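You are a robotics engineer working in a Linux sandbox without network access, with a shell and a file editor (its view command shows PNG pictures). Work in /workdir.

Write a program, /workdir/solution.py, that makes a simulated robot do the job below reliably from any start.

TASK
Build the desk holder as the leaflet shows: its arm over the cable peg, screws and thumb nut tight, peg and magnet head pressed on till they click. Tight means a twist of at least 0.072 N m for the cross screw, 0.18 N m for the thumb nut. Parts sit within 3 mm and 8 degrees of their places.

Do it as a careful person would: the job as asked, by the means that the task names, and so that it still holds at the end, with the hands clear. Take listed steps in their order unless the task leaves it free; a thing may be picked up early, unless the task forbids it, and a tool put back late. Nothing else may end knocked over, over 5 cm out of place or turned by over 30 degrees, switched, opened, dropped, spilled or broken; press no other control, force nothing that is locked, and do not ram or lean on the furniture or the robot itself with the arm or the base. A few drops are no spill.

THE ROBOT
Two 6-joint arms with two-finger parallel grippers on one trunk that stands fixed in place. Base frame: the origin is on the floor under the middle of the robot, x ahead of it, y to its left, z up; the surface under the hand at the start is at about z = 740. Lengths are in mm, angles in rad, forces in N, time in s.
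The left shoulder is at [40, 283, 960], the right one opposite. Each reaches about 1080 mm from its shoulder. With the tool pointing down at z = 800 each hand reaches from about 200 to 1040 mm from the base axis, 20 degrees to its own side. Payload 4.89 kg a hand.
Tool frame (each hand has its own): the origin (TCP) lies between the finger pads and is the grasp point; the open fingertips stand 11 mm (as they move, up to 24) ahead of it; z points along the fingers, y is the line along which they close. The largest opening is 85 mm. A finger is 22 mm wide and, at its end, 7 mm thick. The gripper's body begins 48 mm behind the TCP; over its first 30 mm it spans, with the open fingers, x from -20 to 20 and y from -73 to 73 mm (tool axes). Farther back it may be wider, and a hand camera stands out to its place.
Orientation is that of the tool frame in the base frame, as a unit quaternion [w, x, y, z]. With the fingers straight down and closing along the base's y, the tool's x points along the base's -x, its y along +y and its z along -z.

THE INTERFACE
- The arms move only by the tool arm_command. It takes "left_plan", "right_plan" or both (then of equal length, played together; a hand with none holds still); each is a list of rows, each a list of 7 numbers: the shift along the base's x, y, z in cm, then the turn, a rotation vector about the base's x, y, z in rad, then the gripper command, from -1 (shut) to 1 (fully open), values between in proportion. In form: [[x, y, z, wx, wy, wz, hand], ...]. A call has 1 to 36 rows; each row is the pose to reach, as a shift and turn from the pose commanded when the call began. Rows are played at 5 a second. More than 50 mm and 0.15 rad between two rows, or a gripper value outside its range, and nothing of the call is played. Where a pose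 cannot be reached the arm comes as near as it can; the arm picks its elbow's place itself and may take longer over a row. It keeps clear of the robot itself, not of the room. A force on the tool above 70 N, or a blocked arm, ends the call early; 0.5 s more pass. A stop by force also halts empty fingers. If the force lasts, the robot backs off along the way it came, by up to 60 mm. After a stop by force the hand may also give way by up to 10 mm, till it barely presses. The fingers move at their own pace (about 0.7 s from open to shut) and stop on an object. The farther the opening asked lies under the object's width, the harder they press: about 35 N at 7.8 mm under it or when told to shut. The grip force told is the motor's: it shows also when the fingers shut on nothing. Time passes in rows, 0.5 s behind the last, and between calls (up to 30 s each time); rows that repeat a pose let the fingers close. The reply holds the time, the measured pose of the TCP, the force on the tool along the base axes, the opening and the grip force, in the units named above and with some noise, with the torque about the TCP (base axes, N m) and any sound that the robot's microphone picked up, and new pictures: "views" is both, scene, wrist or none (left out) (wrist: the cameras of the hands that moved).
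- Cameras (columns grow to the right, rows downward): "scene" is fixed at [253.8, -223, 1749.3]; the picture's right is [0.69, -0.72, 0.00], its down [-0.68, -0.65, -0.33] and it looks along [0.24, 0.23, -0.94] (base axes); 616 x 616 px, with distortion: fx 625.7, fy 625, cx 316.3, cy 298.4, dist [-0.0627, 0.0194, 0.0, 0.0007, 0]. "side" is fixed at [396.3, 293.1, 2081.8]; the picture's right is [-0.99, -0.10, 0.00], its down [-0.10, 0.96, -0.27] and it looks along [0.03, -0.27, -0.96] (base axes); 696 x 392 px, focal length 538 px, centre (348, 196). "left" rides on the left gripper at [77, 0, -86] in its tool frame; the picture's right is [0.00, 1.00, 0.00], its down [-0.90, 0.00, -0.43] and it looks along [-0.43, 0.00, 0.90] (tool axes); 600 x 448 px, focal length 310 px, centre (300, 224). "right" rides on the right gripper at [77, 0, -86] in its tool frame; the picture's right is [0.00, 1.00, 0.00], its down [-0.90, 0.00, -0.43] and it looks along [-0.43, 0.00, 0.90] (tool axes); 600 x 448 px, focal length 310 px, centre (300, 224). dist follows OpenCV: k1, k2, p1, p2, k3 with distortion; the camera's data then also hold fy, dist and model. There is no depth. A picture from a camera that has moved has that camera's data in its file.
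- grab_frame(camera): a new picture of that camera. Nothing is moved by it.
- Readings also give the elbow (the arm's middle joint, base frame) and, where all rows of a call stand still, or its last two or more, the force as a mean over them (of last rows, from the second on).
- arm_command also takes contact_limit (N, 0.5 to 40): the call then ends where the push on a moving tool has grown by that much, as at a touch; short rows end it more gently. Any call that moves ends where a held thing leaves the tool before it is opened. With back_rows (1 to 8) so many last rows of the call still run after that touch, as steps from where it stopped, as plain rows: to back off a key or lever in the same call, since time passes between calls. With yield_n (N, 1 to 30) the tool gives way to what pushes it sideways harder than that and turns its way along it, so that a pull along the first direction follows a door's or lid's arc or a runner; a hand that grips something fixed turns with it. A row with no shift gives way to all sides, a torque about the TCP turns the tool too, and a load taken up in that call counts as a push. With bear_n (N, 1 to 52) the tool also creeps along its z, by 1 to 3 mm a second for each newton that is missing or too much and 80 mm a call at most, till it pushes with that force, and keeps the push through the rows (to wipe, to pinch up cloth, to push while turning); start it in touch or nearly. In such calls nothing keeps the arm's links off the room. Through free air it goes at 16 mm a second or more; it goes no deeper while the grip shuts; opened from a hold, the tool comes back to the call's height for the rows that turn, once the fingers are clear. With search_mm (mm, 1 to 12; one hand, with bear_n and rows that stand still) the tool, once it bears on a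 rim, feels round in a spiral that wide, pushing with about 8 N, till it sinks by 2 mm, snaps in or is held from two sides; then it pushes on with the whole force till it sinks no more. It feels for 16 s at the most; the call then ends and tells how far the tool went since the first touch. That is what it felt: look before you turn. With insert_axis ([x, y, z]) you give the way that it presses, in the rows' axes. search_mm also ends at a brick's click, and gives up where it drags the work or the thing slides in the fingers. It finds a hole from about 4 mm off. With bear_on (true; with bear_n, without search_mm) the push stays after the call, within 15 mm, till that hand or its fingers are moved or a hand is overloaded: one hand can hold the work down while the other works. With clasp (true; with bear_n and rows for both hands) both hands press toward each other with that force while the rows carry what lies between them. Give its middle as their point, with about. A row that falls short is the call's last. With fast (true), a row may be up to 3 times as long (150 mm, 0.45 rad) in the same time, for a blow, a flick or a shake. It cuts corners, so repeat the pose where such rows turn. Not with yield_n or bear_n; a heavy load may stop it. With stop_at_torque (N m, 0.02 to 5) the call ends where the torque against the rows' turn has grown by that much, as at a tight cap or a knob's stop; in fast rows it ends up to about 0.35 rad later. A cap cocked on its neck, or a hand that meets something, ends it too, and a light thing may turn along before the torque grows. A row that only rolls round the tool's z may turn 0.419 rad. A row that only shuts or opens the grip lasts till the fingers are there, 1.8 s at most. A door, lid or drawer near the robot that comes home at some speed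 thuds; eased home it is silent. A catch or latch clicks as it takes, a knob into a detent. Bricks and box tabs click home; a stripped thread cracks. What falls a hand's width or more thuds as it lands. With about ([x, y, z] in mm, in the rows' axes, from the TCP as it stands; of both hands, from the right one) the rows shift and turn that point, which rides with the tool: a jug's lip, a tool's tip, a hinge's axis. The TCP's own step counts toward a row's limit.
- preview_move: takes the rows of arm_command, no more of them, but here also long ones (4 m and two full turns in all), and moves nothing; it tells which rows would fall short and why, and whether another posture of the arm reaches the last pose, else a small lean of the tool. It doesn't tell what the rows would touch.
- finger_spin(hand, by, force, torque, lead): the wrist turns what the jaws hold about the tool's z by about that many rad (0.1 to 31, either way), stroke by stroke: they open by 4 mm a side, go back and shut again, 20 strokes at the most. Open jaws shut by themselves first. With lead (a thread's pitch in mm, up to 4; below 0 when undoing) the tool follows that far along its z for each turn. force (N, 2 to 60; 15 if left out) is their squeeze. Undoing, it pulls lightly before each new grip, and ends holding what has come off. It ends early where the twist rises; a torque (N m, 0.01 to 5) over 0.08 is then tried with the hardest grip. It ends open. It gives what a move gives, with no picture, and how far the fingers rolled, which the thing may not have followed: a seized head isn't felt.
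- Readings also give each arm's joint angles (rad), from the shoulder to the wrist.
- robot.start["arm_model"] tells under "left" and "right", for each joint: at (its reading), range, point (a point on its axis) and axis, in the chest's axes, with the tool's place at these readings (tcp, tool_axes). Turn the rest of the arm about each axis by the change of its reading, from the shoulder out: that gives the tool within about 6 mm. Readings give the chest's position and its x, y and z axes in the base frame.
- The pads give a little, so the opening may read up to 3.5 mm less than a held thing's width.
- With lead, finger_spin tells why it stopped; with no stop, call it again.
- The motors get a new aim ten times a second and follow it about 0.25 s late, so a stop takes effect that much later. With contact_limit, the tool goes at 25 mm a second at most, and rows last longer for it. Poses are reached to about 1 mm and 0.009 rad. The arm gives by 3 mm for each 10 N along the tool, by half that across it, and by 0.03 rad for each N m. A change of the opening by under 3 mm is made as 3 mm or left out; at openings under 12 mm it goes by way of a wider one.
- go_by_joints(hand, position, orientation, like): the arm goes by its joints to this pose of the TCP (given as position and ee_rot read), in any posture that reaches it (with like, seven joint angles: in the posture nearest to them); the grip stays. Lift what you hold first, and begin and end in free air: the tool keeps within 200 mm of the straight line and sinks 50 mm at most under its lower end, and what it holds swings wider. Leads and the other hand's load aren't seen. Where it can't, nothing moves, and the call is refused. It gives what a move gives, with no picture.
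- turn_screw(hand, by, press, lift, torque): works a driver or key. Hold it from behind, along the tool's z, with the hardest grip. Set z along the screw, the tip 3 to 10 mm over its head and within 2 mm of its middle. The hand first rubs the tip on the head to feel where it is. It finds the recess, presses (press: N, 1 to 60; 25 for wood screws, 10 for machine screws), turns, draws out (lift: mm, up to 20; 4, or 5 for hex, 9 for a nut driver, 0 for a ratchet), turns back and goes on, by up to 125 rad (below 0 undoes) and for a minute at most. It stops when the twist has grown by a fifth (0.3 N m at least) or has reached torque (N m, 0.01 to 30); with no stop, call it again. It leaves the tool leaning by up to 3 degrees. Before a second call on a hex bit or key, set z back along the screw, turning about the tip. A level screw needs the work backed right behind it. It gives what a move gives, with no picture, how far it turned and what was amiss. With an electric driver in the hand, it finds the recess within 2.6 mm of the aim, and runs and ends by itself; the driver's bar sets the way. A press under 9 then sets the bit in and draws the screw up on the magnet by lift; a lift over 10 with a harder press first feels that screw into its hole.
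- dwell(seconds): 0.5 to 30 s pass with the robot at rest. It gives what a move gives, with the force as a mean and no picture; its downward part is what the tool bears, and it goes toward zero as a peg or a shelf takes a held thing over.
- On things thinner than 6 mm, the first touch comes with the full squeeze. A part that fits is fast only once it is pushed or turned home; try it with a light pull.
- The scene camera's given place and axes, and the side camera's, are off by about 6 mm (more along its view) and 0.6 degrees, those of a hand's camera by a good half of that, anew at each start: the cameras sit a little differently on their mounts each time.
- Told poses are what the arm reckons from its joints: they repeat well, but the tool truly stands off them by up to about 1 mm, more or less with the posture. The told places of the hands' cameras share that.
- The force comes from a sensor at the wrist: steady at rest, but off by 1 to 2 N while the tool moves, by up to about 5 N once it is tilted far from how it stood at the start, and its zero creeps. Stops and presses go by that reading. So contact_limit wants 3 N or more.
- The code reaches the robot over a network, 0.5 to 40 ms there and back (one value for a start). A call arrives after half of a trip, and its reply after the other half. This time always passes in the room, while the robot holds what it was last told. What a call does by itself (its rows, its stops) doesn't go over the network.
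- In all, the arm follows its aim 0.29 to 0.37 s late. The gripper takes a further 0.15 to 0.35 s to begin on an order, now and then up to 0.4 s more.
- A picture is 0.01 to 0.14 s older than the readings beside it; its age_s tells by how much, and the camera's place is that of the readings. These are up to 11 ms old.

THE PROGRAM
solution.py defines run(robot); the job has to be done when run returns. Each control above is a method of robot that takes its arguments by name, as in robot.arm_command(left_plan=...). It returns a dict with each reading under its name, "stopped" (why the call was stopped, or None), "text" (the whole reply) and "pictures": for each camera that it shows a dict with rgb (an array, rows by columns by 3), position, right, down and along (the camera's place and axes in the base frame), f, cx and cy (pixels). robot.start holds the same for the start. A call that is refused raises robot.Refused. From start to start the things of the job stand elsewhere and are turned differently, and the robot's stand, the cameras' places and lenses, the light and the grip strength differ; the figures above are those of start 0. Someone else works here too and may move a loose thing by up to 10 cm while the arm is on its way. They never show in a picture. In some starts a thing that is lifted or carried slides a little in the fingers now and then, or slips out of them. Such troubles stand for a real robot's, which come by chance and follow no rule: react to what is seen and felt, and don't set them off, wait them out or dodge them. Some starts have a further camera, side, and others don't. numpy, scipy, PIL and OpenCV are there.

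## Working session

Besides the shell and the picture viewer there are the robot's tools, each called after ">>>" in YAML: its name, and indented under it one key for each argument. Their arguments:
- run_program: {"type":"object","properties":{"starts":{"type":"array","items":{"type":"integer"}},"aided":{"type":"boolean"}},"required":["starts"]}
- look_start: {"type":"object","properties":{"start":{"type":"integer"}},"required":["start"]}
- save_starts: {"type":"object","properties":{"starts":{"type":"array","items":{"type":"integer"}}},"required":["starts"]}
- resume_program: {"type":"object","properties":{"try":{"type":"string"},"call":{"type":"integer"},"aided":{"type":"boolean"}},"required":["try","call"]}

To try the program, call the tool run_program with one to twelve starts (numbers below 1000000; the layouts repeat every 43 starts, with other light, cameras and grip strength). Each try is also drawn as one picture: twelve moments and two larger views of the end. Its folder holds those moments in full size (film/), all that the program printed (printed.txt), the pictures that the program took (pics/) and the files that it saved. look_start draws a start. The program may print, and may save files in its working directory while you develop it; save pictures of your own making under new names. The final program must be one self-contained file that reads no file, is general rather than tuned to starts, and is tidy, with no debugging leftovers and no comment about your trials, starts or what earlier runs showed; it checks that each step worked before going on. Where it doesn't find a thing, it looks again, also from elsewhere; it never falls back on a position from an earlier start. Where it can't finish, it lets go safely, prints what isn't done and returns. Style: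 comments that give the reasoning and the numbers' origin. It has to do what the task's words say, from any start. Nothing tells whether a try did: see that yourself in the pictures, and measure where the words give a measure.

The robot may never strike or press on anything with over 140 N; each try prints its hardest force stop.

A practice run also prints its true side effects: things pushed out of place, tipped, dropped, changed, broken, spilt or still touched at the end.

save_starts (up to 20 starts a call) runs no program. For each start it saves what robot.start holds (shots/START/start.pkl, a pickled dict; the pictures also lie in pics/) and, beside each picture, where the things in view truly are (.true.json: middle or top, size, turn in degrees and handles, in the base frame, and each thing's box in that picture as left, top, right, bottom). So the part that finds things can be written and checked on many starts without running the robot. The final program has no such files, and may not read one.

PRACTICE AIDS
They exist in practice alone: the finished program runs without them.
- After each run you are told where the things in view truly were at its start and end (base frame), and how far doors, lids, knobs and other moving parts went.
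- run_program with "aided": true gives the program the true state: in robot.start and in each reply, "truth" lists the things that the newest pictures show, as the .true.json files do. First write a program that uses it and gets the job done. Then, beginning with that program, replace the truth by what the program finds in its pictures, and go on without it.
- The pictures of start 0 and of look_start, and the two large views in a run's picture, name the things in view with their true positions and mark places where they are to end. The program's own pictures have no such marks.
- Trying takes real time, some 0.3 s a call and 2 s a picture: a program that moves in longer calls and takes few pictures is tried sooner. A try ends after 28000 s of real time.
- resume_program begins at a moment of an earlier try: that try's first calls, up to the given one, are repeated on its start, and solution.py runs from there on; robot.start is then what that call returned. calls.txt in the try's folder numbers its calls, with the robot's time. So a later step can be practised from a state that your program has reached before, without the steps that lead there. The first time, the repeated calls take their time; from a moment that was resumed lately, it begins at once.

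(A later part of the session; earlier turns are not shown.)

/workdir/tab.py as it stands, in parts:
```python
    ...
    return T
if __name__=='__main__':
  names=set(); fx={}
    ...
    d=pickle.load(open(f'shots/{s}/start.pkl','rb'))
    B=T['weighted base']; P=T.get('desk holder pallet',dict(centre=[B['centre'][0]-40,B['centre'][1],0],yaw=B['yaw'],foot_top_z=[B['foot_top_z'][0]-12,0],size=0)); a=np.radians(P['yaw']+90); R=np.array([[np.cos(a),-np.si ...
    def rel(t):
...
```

```bash
cd /workdir; python3 - <<'E'
s=open('tab.py').read()
s=s.replace("B=T['weighted base'];","B=T.get('weighted base') or dict(centre=[T['holder arm']['centre'][0]-35,T['holder arm']['centre'][1]+130],yaw=-90,foot_top_z=[752]);")
open('tab.py','w').write(s)
E
python3 tab.py | tail -n +19
```

```text
9 [385.0, 20.0, 0] -90 [740, 0] 4 [592.3, 366.9, 1057.4] [532.4, -175.9, 1027.1]
     column( 154  199  75 y-106 t0) cover( -99  189  19 y  69 t0) nut( -56  -61  19 y -62 t0) head(-104 -286  21 y -57 t0) peg( 203  -26  12 y-142 t180)
10 [435.0, 70.0, 781.0] -90.0 [740.0, 822.0] 4 [659.7, 384.1, 1009.8] [613.6, -173.6, 1056.3]
     column( 153  156  75 y  82 t0) cover(-149  120  19 y 124 t0) nut(  25 -318  13 y  54 t61) head( -70  -76  21 y   1 t0) peg(-148 -140  24 y-130 t0)
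11 [485.0, 70.0, 0] -90.0 [740.0, 0] 4 [651.1, 443.5, 1033.0] [542.9, -138.9, 1063.6]
     column( 120  176  75 y -45 t0) cover(-159  235  19 y -91 t0) nut( 135   25  19 y -21 t0) head(-109 -292  21 y  28 t0) peg( -36  -88  24 y-156 t0)
12 [435.0, -80.0, 0] -90.0 [740.0, 0] 4 [537.6, 157.9, 1074.7] [623.5, -354.0, 1016.7]
     column( -63   22  75 y  69 t0) cover(-127   87  19 y -97 t0) nut(-139 -207  19 y 160 t0) head( -73 -243  21 y 110 t0) peg(-124  204  24 y -17 t0)
13 [535.0, 120.0, 781.0] -90.0 [740.0, 822.0] 4 [610.1, 353.3, 1095.8] [548.6, -114.8, 1076.3]
     column( -76   64  75 y   8 t0) cover(-143  182  19 y-143 t0) nut( 139 -266  19 y  65 t0) head( -91 -295  21 y-178 t0) peg( 128   39  24 y -25 t0)
14 [535.0, -80.0, 781.0] -90.0 [740.0, 822.0] 4 [611.1, 85.9, 1026.5] [597.1, -464.8, 1037.0]
     column(-155    1  75 y  26 t0) cover(-151  222  19 y-152 t0) nut( -96 -182  19 y-141 t0) head(  29 -226  21 y -66 t0) peg(-123 -268  24 y  59 t0)
15 [535.0, -80.0, 0] -90.0 [740.0, 0] 4 [595.1, 192.8, 1100.9] [511.2, -406.5, 1021.2]
     column( 109  123  75 y-108 t0) cover( -94  196  19 y 100 t0) nut(-142 -141  19 y   2 t0) head(  29 -268  21 y -86 t0) peg( 121 -172  24 y-104 t0)
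16 [435.0, -30.0, 0] -90.0 [740.0, 0] 4 [701.7, 288.1, 1039.6] [524.1, -197.6, 1082.2]
     column(  39  147  75 y -64 t0) cover( 133  195  19 y  88 t0) nut(-110   73  19 y  47 t0) head( -91 -306  21 y 147 t0) peg(  -2 -209  24 y 125 t0)
17 [485.0, 20.0, 0] -90.0 [740.0, 0] 4 [591.8, 296.5, 1041.8] [547.8, -118.5, 1073.4]
     column( 131  119  75 y -88 t0) cover(-106  102  19 y -21 t0) nut(-106    5  19 y -61 t0) head( -25 -296  21 y 128 t0) peg( -89  178  24 y  54 t0)
18 [535.0, 20.0, 781.0] -90.0 [740.0, 822.0] 4 [620.0, 226.4, 1065.0] [602.9, -230.7, 1058.5]
     column(-132   48  75 y  92 t0) cover(-104  193  19 y-105 t0) nut( 152 -105  19 y 134 t0) head(   7 -316  19 y  47 t45) peg(-151 -156  24 y  39 t0)
19 [585.0, 20.0, 0] -90.0 [740.0, 0] 4 [604.4, 300.9, 1073.1] [661.2, -313.3, 1097.3]
     column(  96  224  75 y  46 t0) cover(  47  119  19 y-164 t0) nut(-137 -239  19 y  95 t0) head(  30 -230  21 y  18 t0) peg(-138  -42  24 y-117 t0)
20 [485.0, 120.0, 0] -90 [740, 0] 4 [605.8, 491.4, 1082.9] [586.9, -138.4, 1008.0]
     column(-100   11  75 y -77 t0) cover(-116  247  19 y  -3 t0) nut(-108 -277  19 y-148 t0) head(  37 -210  21 y 103 t0) peg(  82  213  24 y  15 t0)
21 [485.0, -30.0, 781.0] -90.0 [740.0, 822.0] 4 [540.9, 146.3, 1088.6] [594.8, -364.8, 1047.8]
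     column( 148  -40  75 y  95 t0) cover(-127  119  19 y  -4 t0) nut( -10 -320  10 y 161 t31) head(-144 -209  21 y  65 t0) peg( -74   18  24 y  -3 t0)
22 [485.0, 120.0, 0] -90.0 [740.0, 0] 4 [531.7, 430.6, 1037.7] [557.9, -50.1, 1095.1]
     column( -71  214  75 y  83 t0) cover(-148  208  19 y-131 t0) nut( -55  -13  19 y -12 t0) head( 125 -248  21 y 132 t0) peg( 206 -176  12 y -40 t180)
23 [535.0, -30.0, 0] -90.0 [740.0, 0] 4 [597.8, 281.1, 1013.7] [538.9, -153.6, 1093.8]
     column( 148  212  75 y 106 t0) cover( -98  239  19 y-141 t0) nut(-151   72  19 y 173 t0) head( -72   -6  21 y-143 t0) peg(  64  214  24 y  91 t0)
24 [435.0, 70.0, 0] -90 [740, 0] 4 [687.6, 318.3, 1052.3] [576.5, -190.1, 1037.1]
     column( -91   47  75 y  48 t0) cover(  91  184  19 y-111 t0) nut( 154 -167  19 y 100 t0) head( -53 -207  21 y -70 t0) peg(  11 -160  24 y 160 t0)
25 [435.0, 20.0, 0] -90.0 [740.0, 0] 4 [547.3, 336.3, 1049.5] [543.2, -137.5, 1079.7]
     column(  94  225  75 y -29 t0) cover( -85  227  19 y 108 t0) nut( 172  -55  13 y -89 t90) head( 146 -280  21 y   2 t0) peg( -53   19  24 y -45 t0)
26 [535.0, -80.0, 781.0] -90.0 [740.0, 822.0] 4 [551.4, 99.0, 1096.8] [642.2, -396.7, 1040.1]
     column(  32  162  75 y 111 t0) cover( -80  -51  19 y-162 t0) nut( -30 -184  19 y-109 t0) head(-118 -140  21 y  91 t0) peg( -92 -228  24 y -65 t0)
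27 [435.0, -80.0, 0] -90.0 [740.0, 0] 4 [626.6, 178.7, 1080.8] [543.0, -360.0, 1083.1]
     column(-158  179  75 y  28 t0) cover(-141  -12  19 y  56 t0) nut( 145  -58  19 y -56 t0) head( -57 -319  16 y  -9 t37) peg( 152   -8  24 y -24 t0)
28 [435.0, 70.0, 781.0] -90.0 [740.0, 822.0] 4 [516.0, 218.6, 1072.1] [538.7, -153.9, 1092.5]
     column( -29  -82  75 y 168 t0) cover(-146   77  19 y -17 t0) nut(-146  -71  19 y  19 t0) head( 135    2  21 y 167 t0) peg( -70 -212  24 y -19 t0)
29 [435.0, -30.0, 781.0] -90.0 [740.0, 822.0] 4 [536.3, 163.5, 1072.6] [515.6, -341.2, 1015.7]
     column( 159 -145  75 y  85 t0) cover( -93  115  19 y -80 t0) nut( -40 -283  19 y  33 t0) head(  68 -266  21 y  91 t0) peg(  -5   75  24 y 156 t0)
30 [485.0, 20.0, 781.0] -90.0 [740.0, 822.0] 4 [531.9, 176.6, 1010.0] [531.6, -177.0, 1080.6]
     column( -21   83  75 y 179 t0) cover(-128  181  19 y-179 t0) nut(   5 -210  19 y-105 t0) head( -78 -283  21 y 169 t0) peg(-133  -85  24 y  21 t0)
31 [535.0, -30.0, 0] -90.0 [740.0, 0] 4 [604.5, 276.8, 1080.5] [562.8, -272.6, 1103.8]
     column( -76   -1  75 y-169 t0) cover( -95   98  19 y  30 t0) nut( 146  -58  19 y-141 t0) head( -92 -234  21 y  70 t0) peg(  20  126  24 y-166 t0)
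32 [385.0, -80.0, 781.0] -90.0 [740.0, 822.0] 4 [560.0, 14.4, 1058.5] [579.9, -494.6, 1088.9]
     column(-106   12  75 y 138 t0) cover( -85  110  19 y  32 t0) nut(-135  -96  19 y  -9 t0) head(-134 -176  21 y -51 t0) peg(   2 -157  24 y 113 t0)
33 [585.0, -30.0, 781.0] -90.0 [740.0, 822.0] 4 [533.5, 171.1, 1077.0] [691.5, -331.5, 1047.0]
     column( 136  124  75 y 149 t0) cover(-105  -50  19 y 107 t0) nut( 124  -61  19 y 135 t0) head(-126 -214  21 y-142 t0) peg( -96   21  24 y-165 t0)
34 [485.0, -30.0, 781.0] -90.0 [740.0, 822.0] 4 [551.8, 100.9, 1068.3] [525.0, -349.2, 1061.8]
     column(-119  142  75 y-131 t0) cover( -58  235  19 y-180 t0) nut(  88 -295  19 y-102 t0) head( -51 -241  21 y -94 t0) peg(  -3 -150  24 y -85 t0)
35 [435.0, 70.0, 0] -90 [740, 0] 4 [551.2, 359.7, 1037.4] [547.3, -119.1, 1087.9]
     column( 111  184  75 y  95 t0) cover(-132  125  19 y-118 t0) nut( -73   24  19 y  -9 t0) head(  25 -210  21 y 103 t0) peg(-182   29  10 y  90 t90)
36 [385.0, 120.0, 781.0] -90.0 [740.0, 822.0] 4 [489.1, 346.3, 993.8] [559.7, -29.2, 994.5]
     column( -60  109  75 y -84 t0) cover(-138  230  19 y  12 t0) nut( 167    0  13 y -96 t67) head( 156 -269  21 y  18 t0) peg( -83 -202  24 y-169 t0)
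37 [435.0, 70.0, 0] -90.0 [740.0, 0] 4 [633.1, 382.7, 1027.4] [616.3, -71.4, 1021.4]
     column( -44  -89  75 y 176 t0) cover(-154   19  19 y -62 t0) nut(-144  -70  19 y  38 t0) head( -25 -318  17 y  27 t40) peg(-146  207  24 y  51 t0)
38 [485.0, 20.0, 781.0] -90.0 [740.0, 822.0] 4 [683.2, 304.9, 1023.2] [518.9, -211.8, 1081.0]
     column( -58    5  75 y  60 t0) cover(-143  149  19 y  29 t0) nut( 127  -67  19 y 136 t0) head(-121 -115  21 y -87 t0) peg(  87  180  24 y -79 t0)
39 [435.0, 70.0, 781.0] -90.0 [740.0, 822.0] 4 [508.6, 399.0, 1092.1] [551.3, -100.5, 1051.4]
     column(-136  251  75 y 141 t0) cover(-148   17  19 y 106 t0) nut(  37 -226  19 y -56 t0) head( 144 -277  21 y -28 t0) peg(  74  119  24 y -52 t0)
{'blue-sealed box', 'foot cover', 'cross screw', 'flanged column', 'red-sealed box', 'holder arm', 'cable peg', 'thumb nut', 'desk holder pallet', 'weighted base', 'green-sealed box', 'desk holder leaflet', 'nylon washer', 'orange-sealed box', 'magnet head', 'cross screwdriver', 'ribbed foam stand'}
{'weighted base': {'(  40    0  18 y -90 t0)'}, 'holder arm': {'(  75 -130  33 y -90 t0)'}, 'nylon washer': {'( -40 -130  22 y -90 t0)'}, 'cross screwdriver': {'(  18  259 114 y  81 t87)', '(  18  258 114 y  81 t87)'}, 'desk holder leaflet': {'( 274   36 133 y -90 t0)', '( 330   -9 133 y -95 t0)', '( 298  -58 133 y -92 t0)', '( 325  -34 133 y -86 t0)', '( 330    2 133 y -77 t0)', '( 292  -42 133 y -91 t0)', '( 334   30 133 y -89 t0)', '( 308  109 133 y -94 t0)', '( 336  -10 133 y -86 t0)', '( 323   76 133 y -85 t0)', '( 310  -62 133 y -90 t0)', '( 318   75 133 y -91 t0)', '( 291   58 133 y -91 t0)', '( 322   10 133 y -82 t0)', '( 327   -7 133 y-101 t0)', '( 333   20 133 y -85 t0)', '( 305  138 133 y -91 t0)', '( 328   26 133 y -83 t0)', '( 319  -40 133 y -86 t0)',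 '( 332  -55 133 y -80 t0)', '( 304  -43 133 y -95 t0)', '( 294  -74 133 y -93 t0)', '( 296  -51 133 y -92 t0)', '( 323  -25 133 y -86 t0)', '( 303   51 133 y -89 t0)', '( 306  -73 133 y -81 t0)', '( 294  -81 133 y -95 t0)', '( 313  -77 133 y -94 t0)', '( 333  -27 133 y -96 t0)', '( 296   77 133 y -93 t0)'}, 'green-sealed box': {'( 113  465  67 y -90 t0)'}}
```

```bash
cd /workdir; mkdir -p dev; cat > dev/base.py <<'E'
import numpy as np, cv2, pickle
from scipy.spatial.transform import Rotation as Rot
DOWN = np.diag([-1., 1., -1.])
def rz(a): return Rot.from_rotvec([0,0,a]).as_matrix()
def ry(a): return Rot.from_rotvec([0,a,0]).as_matrix()
def rx(a): return Rot.from_rotvec([a,0,0]).as_matrix()
def quat2R(q): return Rot.from_quat([q[1],q[2],q[3],q[0]]).as_matrix()
class Arm:
    def __init__(s, robot, name):
        s.robot, s.name = robot, name
        s.read(robot.start)
        s.cp, s.cR = s.p.copy(), s.R.copy()
        s.g = min(85., s.width)
    def read(s, r):
        n = s.name
        s.r = r
        s.p = np.array(r[n+'_position'], float); s.R = quat2R(r[n+'_ee_rot'])
        s.F = np.array(r[n+'_ft_force'], float); s.T = np.array(r[n+'_torque'], float)
        s.width = r[n+'_gripper_width']; s.gf = r[n+'_finger_force']
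    def play(s, poses, **kw):
        rows = [[*((p-s.cp)/10), *Rot.from_matrix(R@s.cR.T).as_rotvec(), g/42.5-1] for p,R,g in poses]
        r = s.robot.arm_command(**{s.name+'_plan': [[float(x) for x in w] for w in rows]}, **kw)
        s.read(r)
        s.g = poses[-1][2]
        if r['stopped']:
            print('STOPPED', r['stopped']); s.cp, s.cR = s.p.copy(), s.R.copy()
        else: s.cp, s.cR = poses[-1][0].copy(), poses[-1][1].copy()
        return r
    def move(s, p=None, R=None, g=None, step=40., hold=0, **kw):
        p = s.cp if p is None else np.array(p, float); R = s.cR if R is None else R; g = s.g if g is None else g
        rv = Rot.from_matrix(R@s.cR.T).as_rotvec()
        n = max(1, int(np.ceil(np.linalg.norm(p-s.cp)/step)), int(np.ceil(np.linalg.norm(rv)/0.14)))
        poses = [(s.cp+(p-s.cp)*i/n, Rot.from_rotvec(rv*i/n).as_matrix()@s.cR, g) for i in range(1,n+1)]
        poses += [poses[-1]]*hold
        for i in range(0, len(poses), 36):
            r = s.play(poses[i:i+36], **kw)
            if r['stopped']: break
        return r
    def snap(s, name):
        r = s.robot.grab_frame(camera=s.name)
        P = dict(r['pictures'][s.name]); P['tp']=s.p; P['tR']=s.R; P['width']=s.width
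        pickle.dump(P, open(name+'.pkl','wb'))
        return P
    def say(s, tag=''):
        t = s.r['text'].split('\n')
        extra = [l for l in t if not l.startswith(('left_','right_','chest','t:'))]
        print(tag, s.name, 't', s.r['t'], 'p', s.p, 'cp', s.cp.round(1), 'F', s.F, 'T', s.T, 'w', s.width, s.gf, extra, s.r['stopped'])
    def cam_at(s, target, dist, R):
        along = R@np.array([-0.43,0,0.9028])
        return np.array(target,float)-along*dist-R@np.array([77,0,-86.])
E
cat > dev/e1.py <<'E'
def run(robot):
    L, Rr = Arm(robot,'left'), Arm(robot,'right')
    print({k:type(v) for k,v in robot.start.items()})
    L.move([500,420,1150]); L.say()
    a=np.radians(-11)
    R = rz(a)@ry(-np.radians(37))@DOWN
    c = np.array([832,-32,873.]); u = rz(a)@np.array([0,1,0.]); v = rz(a)@np.array([.454,0,.891])
    Rr.move([620,-100,1050], R); Rr.say()
    Rr.move(Rr.cam_at(c-v*40,290,R),R,hold=2); Rr.say(); Rr.snap('leaf')
    k=0
    for dv in (50,-40,-110):
        for du in (105,-105):
            Rr.move(Rr.cam_at(c+u*du+v*dv,165 if dv>-100 else 230,R)+[0,0,0 if dv>-100 else 40],R,hold=1) if not (du>0 and dv<0) else Rr.move(Rr.cam_at(c+u*60+v*dv,165 if dv>-100 else 230,R)+[0,-10,0 if dv>-100 else 60],R,hold=1)
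            Rr.say(); Rr.snap(f'leaf{k}'); k+=1
    print(Rr.r['text'])
E
python3 - <<'E'
import numpy as np
exec(open('/workdir/dev/base.py').read())
a=np.radians(-11)
R = rz(a)@ry(-np.radians(37))@DOWN
c = np.array([832,-32,873.]); u = rz(a)@np.array([0,1,0.]); v = rz(a)@np.array([.454,0,.891])
for dv in (50,-40,-110): print(Arm.cam_at(None,c+v*dv+u*60,165,R))
E
```

```text
[833.27914454  28.87436119 971.47466987]
[793.16985782  36.67081674 891.28466987]
[761.97374593  42.73472661 828.91466987]
```

```bash
cd /workdir; cat > dev/e1.py <<'E'
def run(robot):
    L, Rr = Arm(robot,'left'), Arm(robot,'right')
    L.move([500,460,1150]); L.say()
    a=np.radians(1)
    R = rz(a)@ry(-np.radians(37))@DOWN
    c = np.array([808,21,873.]); u = rz(a)@np.array([0,1,0.]); v = rz(a)@np.array([.454,0,.891])
    Rr.move([620,-100,1050], R); Rr.say()
    Rr.move(Rr.cam_at(c+v*40,290,R),R,hold=2); Rr.say(); Rr.snap('leaf')
    k=0
    for dv in (90,0):
        for du in (100,-100):
            Rr.move(Rr.cam_at(c+u*du+v*dv,175,R),R,hold=1)
            Rr.say(); Rr.snap(f'leaf{k}'); k+=1
    R = rz(a)@ry(-np.radians(20))@DOWN
    for du in (100,-100):
        Rr.move(Rr.cam_at(c+u*du-v*70,180,R),R,hold=1)
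        Rr.say(); Rr.snap(f'leaf{k}'); k+=1
    print(Rr.r['text'])
    Rr.move([600,-100,950],DOWN)
    for n,t in [('base',[575,-30,764]),('arm',[610,-160,786]),('washer',[495,-160,764]),('peg',[624,-207,776]),('head',[574,-333,769]),('nut',[435,25,766]),('screw',[515,100,778])]:
        Rr.move(Rr.cam_at(t,150,DOWN),DOWN,hold=1); Rr.say(n); Rr.snap(n)
E
cat dev/base.py dev/e1.py > solution.py
```

```text
(no output)
```

>>> run_program:
  starts: [3]
  aided: true

```text
start 3: the program ran to its end; ended at 33 s after 31 calls; force stops 0; side effects: none; picture: runs/003_start3/film.png
truly, at the start (base frame, mm): flanged column middle [409.0, 219.0, 815.0], turned 19.0 degrees; foot cover middle [640.0, 164.0, 759.0], turned 151.0 degrees; holder arm middle [610.0, -160.0, 773.0], turned -90.0 degrees; nylon washer middle [495.0, -160.0, 762.0], turned -90.0 degrees; cross screw middle [515.0, 140.0, 771.0], turned -90.0 degrees; cross screw middle [515.0, 90.0, 771.0], turned -90.0 degrees; thumb nut middle [435.0, 25.0, 759.0], turned 113.0 degrees; magnet head middle [574.0, -333.0, 761.0], turned -146.0 degrees; cable peg middle [624.0, -207.0, 764.0], turned -64.0 degrees; cross screwdriver middle [553.0, 228.0, 854.0], turned 81.0 degrees; green-sealed box middle [648.0, 435.0, 807.0], turned -90.0 degrees; weighted base middle [575.0, -30.0, 758.0], turned -90.0 degrees; red-sealed box middle [706.0, 433.0, 807.0], turned -90.0 degrees; desk holder pallet middle [535.0, -30.0, 781.0], turned -90.0 degrees; blue-sealed box middle [764.0, 435.0, 807.0], turned -90.0 degrees; desk holder leaflet middle [838.0, 21.0, 873.0], turned -89.0 degrees
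truly, at the end (base frame, mm): flanged column middle [409.0, 219.0, 815.0], turned 19.0 degrees; foot cover middle [640.0, 164.0, 759.0], turned 151.0 degrees; holder arm middle [610.0, -160.0, 773.0], turned -90.0 degrees; nylon washer middle [495.0, -160.0, 762.0], turned -90.0 degrees; cross screw middle [515.0, 140.0, 771.0], turned -90.0 degrees; cross screw middle [515.0, 90.0, 771.0], turned -90.0 degrees; thumb nut middle [435.0, 25.0, 759.0], turned 113.0 degrees; magnet head middle [574.0, -333.0, 761.0], turned -146.0 degrees; cable peg middle [624.0, -207.0, 764.0], turned -64.0 degrees; cross screwdriver middle [553.0, 228.0, 854.0], turned 81.0 degrees; desk holder pallet middle [535.0, -30.0, 781.0], turned -90.0 degrees; weighted base middle [575.0, -30.0, 758.0], turned -90.0 degrees; desk holder leaflet middle [838.0, 21.0, 873.0], turned -89.0 degrees; green-sealed box middle [648.0, 435.0, 807.0], turned -90.0 degrees; red-sealed box middle [706.0, 433.0, 807.0], turned -90.0 degrees; ribbed foam stand middle [735.0, 435.0, 757.0], turned -90.0 degrees
793, -3.316]"] None
 right t 16.1 p [747.9 119.6 882.6] cp [747.9 120.  882.4] F [ 0.1 -0.9  0.6] T [ 0.13 -0.01  0.04] w 85.1 0.0 ["right joints allow a turn about the tool's z of: [2.443, -3.491]"] None
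 right t 18.2 p [751.4 -80.2 883. ] cp [751.4 -80.  882.4] F [ 0.1 -0.1  0.6] T [0.01 0.02 0.01] w 85.1 0.1 ["right joints allow a turn about the tool's z of: [2.793, -3.316]"] None
t: 18.2
left_position: [499.9, 459.9, 1150.0]
left_ee_rot: [0.0, 0.0, 1.0, 0.0]
left_ft_force: [-0.1, 0.1, -0.2]
left_torque: [-0.01, -0.01, 0.0]
left_gripper_width: 85.1
left_finger_force: 0.1
left_joint angles: [-0.4, -0.168, 0.0, 1.705, 1.538, 1.571, -0.4]
left_elbow: [-3.2, 385.9, 1379.0]
right_position: [751.4, -80.2, 883.0]
right_ee_rot: [0.175, -0.009, 0.984, 0.001]
right_ft_force: [0.1, -0.1, 0.6]
right_torque: [0.01, 0.02, 0.01]
right_gripper_width: 85.1
right_finger_force: 0.1
right_joint angles: [0.314, 0.665, 0.0, 1.494, 2.496, 1.672, 0.278]
right_elbow: [307.0, -332.1, 1294.0]
right joints allow a turn about the tool's z of: [2.793, -3.316]
chest position: [-0.0, -0.0, 959.9]
chest axes: [[1.0, -0.0001, 0.0], [0.0001, 1.0, 0.0], [0.0, 0.0, 1.0]]
base right t 21.7 p [587.4 -30.2 814. ] cp [587.5 -30.  813.4] F [-0.4  0.2  0. ] T [-0.03 -0.08  0.02] w 85.1 0.1 ["right joints allow a turn about the tool's z of: [2.618, -3.491]"] None
arm right t 23.4 p [ 622.5 -160.4  835.7] cp [ 622.5 -160.   835.4] F [-0.2  0.4 -0.3] T [-0.05 -0.03  0.02] w 85.1 0.0 ["right joints allow a turn about the tool's z of: [2.793, -3.142]"] None
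washer right t 24.9 p [ 507.4 -159.9  813.4] cp [ 507.5 -160.   813.4] F [ 0.1  0.  -0.1] T [0.   0.   0.01] w 85.1 0.0 ["right joints allow a turn about the tool's z of: [2.793, -3.316]"] None
peg right t 26.7 p [ 637.2 -207.3  825.7] cp [ 636.5 -207.   825.4] F [-0.3  0.4  0. ] T [-0.06 -0.06  0.01] w 85.1 0.1 ["right joints allow a turn about the tool's z of: [2.793, -3.142]"] None
head right t 28.4 p [ 586.3 -333.6  818.7] cp [ 586.5 -333.   818.4] F [-0.4  0.5  0.1] T [-0.09 -0.06  0.  ] w 85.1 0.0 ["right joints allow a turn about the tool's z of: [3.142, -2.967]"] None
nut right t 31.3 p [447.3  24.7 815.7] cp [447.5  25.  815.4] F [-0.2  0.4 -0.2] T [-0.05 -0.07  0.  ] w 85.1 0.0 ["right joints allow a turn about the tool's z of: [2.443, -3.665]"] None
screw right t 32.8 p [527.1  99.5 827.8] cp [527.5 100.  827.4] F [-0.5  0.1  0. ] T [-0.03 -0.1   0.01] w 85.1 0.0 ["right joints allow a turn about the tool's z of: [2.269, -3.665]"] None
```

```bash
cd /workdir; ls -R runs/003_start3 | head -100; cat runs/003_start3/calls.txt | head; head -3 runs/003_start3/printed.txt
cat > mont.py <<'E'
import sys,pickle,cv2,numpy as np
from PIL import Image
def load(f):
    return pickle.load(open(f,'rb'))['rgb'] if f.endswith('.pkl') else np.array(Image.open(f).convert('RGB'))
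def mont(ims,cols,scale=1,out='v/o.png',crop=None,labels=None):
    ims=[load(f) if isinstance(f,str) else f for f in ims]
    if crop: ims=[i[crop[1]:crop[3],crop[0]:crop[2]] for i in ims]
    ims=[cv2.resize(np.ascontiguousarray(i),None,fx=scale,fy=scale,interpolation=cv2.INTER_CUBIC if scale>1 else cv2.INTER_AREA) for i in ims]
    h=max(i.shape[0] for i in ims); w=max(i.shape[1] for i in ims)
    W=np.zeros((h*((len(ims)+cols-1)//cols),w*cols,3),np.uint8)
    for k,i in enumerate(ims):
        if i.ndim==2: i=np.dstack([i]*3)
        if labels: i=i.copy(); cv2.putText(i,str(labels[k]),(3,14),0,0.5,(255,255,0),1)
        W[k//cols*h:k//cols*h+i.shape[0],k%cols*w:k%cols*w+i.shape[1]]=i
    Image.fromarray(W).save(out)
if __name__=='__main__':
    a=sys.argv[1:]; crop=None
    if a[0].startswith('crop='): crop=list(map(int,a[0][5:].split(','))); a=a[1:]
    mont(a[2:],int(a[0]),float(a[1]),crop=crop,labels=[f.split('/')[-1] for f in a[2:]])
E
python3 - <<'E'
from mont import *
mont([np.rot90(load(f'runs/003_start3/leaf{k}.pkl'),2) for k in range(4)],2,1.6)
mont([np.rot90(load(f'runs/003_start3/leaf{k}.pkl'),2) for k in (4,5,'')],2,1.6,out='v/o2.png')
E
```

```text
runs/003_start3:
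arm.pkl
base.pkl
calls.txt
film
film.png
head.pkl
leaf.pkl
leaf0.pkl
leaf1.pkl
leaf2.pkl
leaf3.pkl
leaf4.pkl
leaf5.pkl
nut.pkl
peg.pkl
pics
printed.txt
screw.pkl
solution.py
washer.pkl

runs/003_start3/film:
00_0s.png
01_6s.png
02_6s.png
03_12s.png
04_12s.png
05_18s.png
06_18s.png
07_23s.png
08_23s.png
09_31s.png
10_31s.png
11_33s.png

runs/003_start3/pics:
000_left.json
000_left.png
000_right.json
000_right.png
000_scene.json
000_scene.png
000_side.json
000_side.png
005_right.json
005_right.png
007_right.json
007_right.png
009_right.json
009_right.png
012_right.json
012_right.png
014_right.json
014_right.png
016_right.json
016_right.png
019_right.json
019_right.png
022_right.json
022_right.png
025_right.json
025_right.png
027_right.json
027_right.png
029_right.json
029_right.png
031_right.json
031_right.png
034_right.json
034_right.png
036_right.json
036_right.png
1 2.1 s arm_command
2 3.8 s arm_command
3 5.7 s arm_command
4 5.7 s grab_frame
5 7.6 s arm_command
6 7.7 s grab_frame
7 9.8 s arm_command
8 9.8 s grab_frame
9 11.9 s arm_command
10 11.9 s grab_frame
 left t 2.1 p [ 499.6  460.2 1150.1] cp [ 500.  460. 1150.] F [ 0.4 -0.5  0.4] T [0.09 0.05 0.01] w 85.1 0.1 ["left joints allow a turn about the tool's z of: [2.618, -3.316]"] None
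 right t 3.8 p [ 619.8 -100.1 1051.2] cp [ 620. -100. 1050.] F [-0.8 -1.3  1.9] T [0.14 0.03 0.1 ] w 85.1 0.1 ["right joints allow a turn about the tool's z of: [2.618, -3.316]"] None
 right t 5.7 p [ 682.1   18.4 1020.4] cp [ 682.3   18.8 1020.3] F [-0.5 -0.9  1.7] T [0.11 0.06 0.08] w 85.1 0.0 ["right joints allow a turn about the tool's z of: [2.618, -3.491]"] None
```

View /workdir/v/o.png

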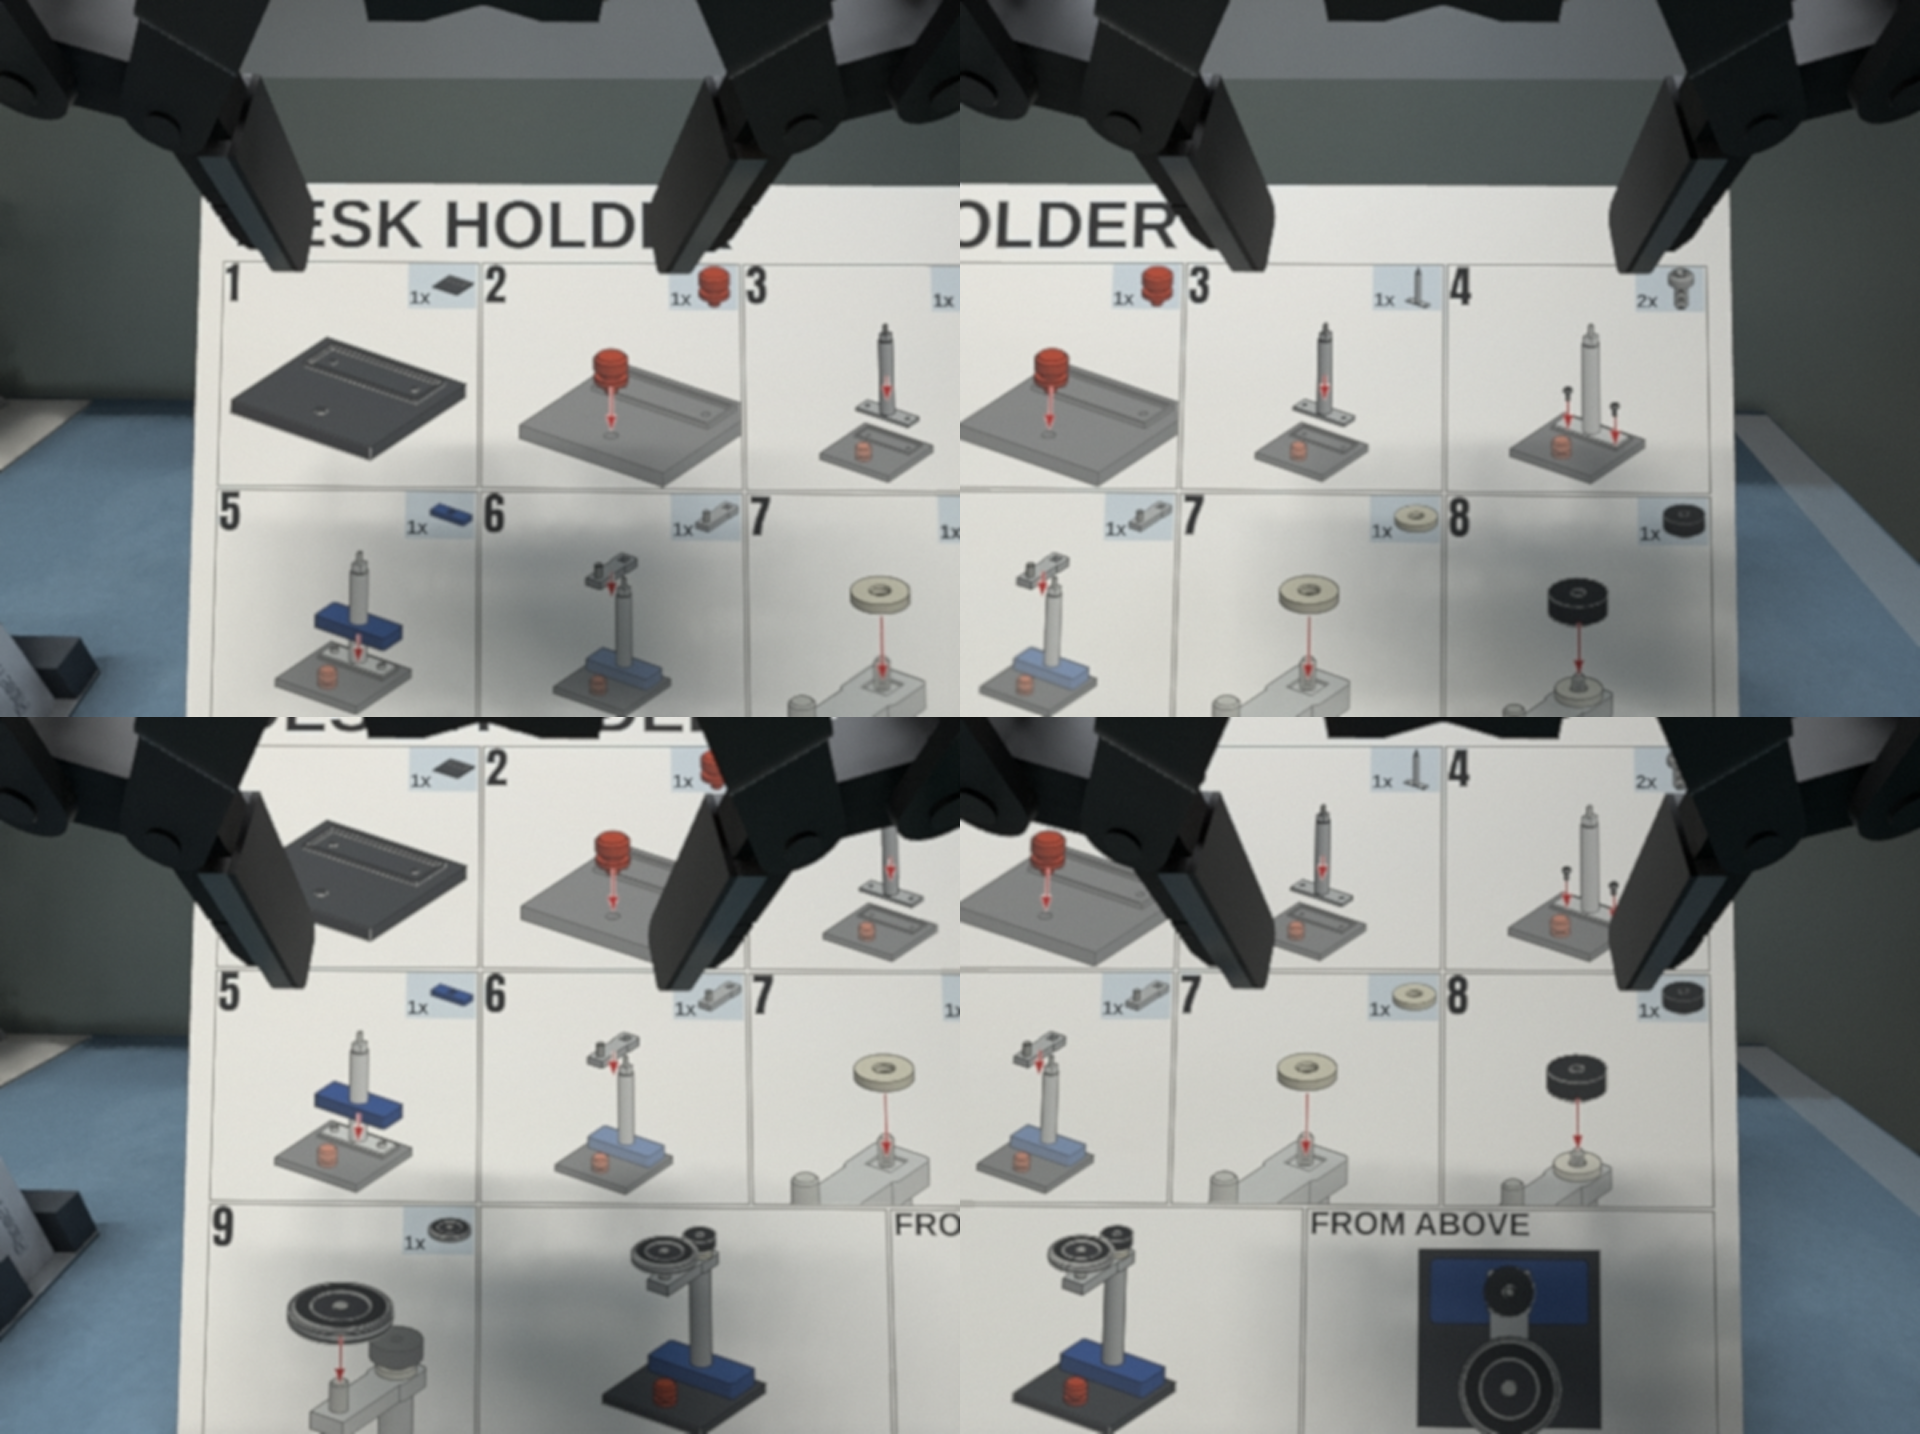

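```bash
cd /workdir; R=runs/003_start3; python3 mont.py crop=150,90,450,350 3 2.1 $R/base.pkl $R/arm.pkl $R/washer.pkl $R/peg.pkl $R/head.pkl $R/nut.pkl $R/screw.pkl
```

```text
(no output)
```

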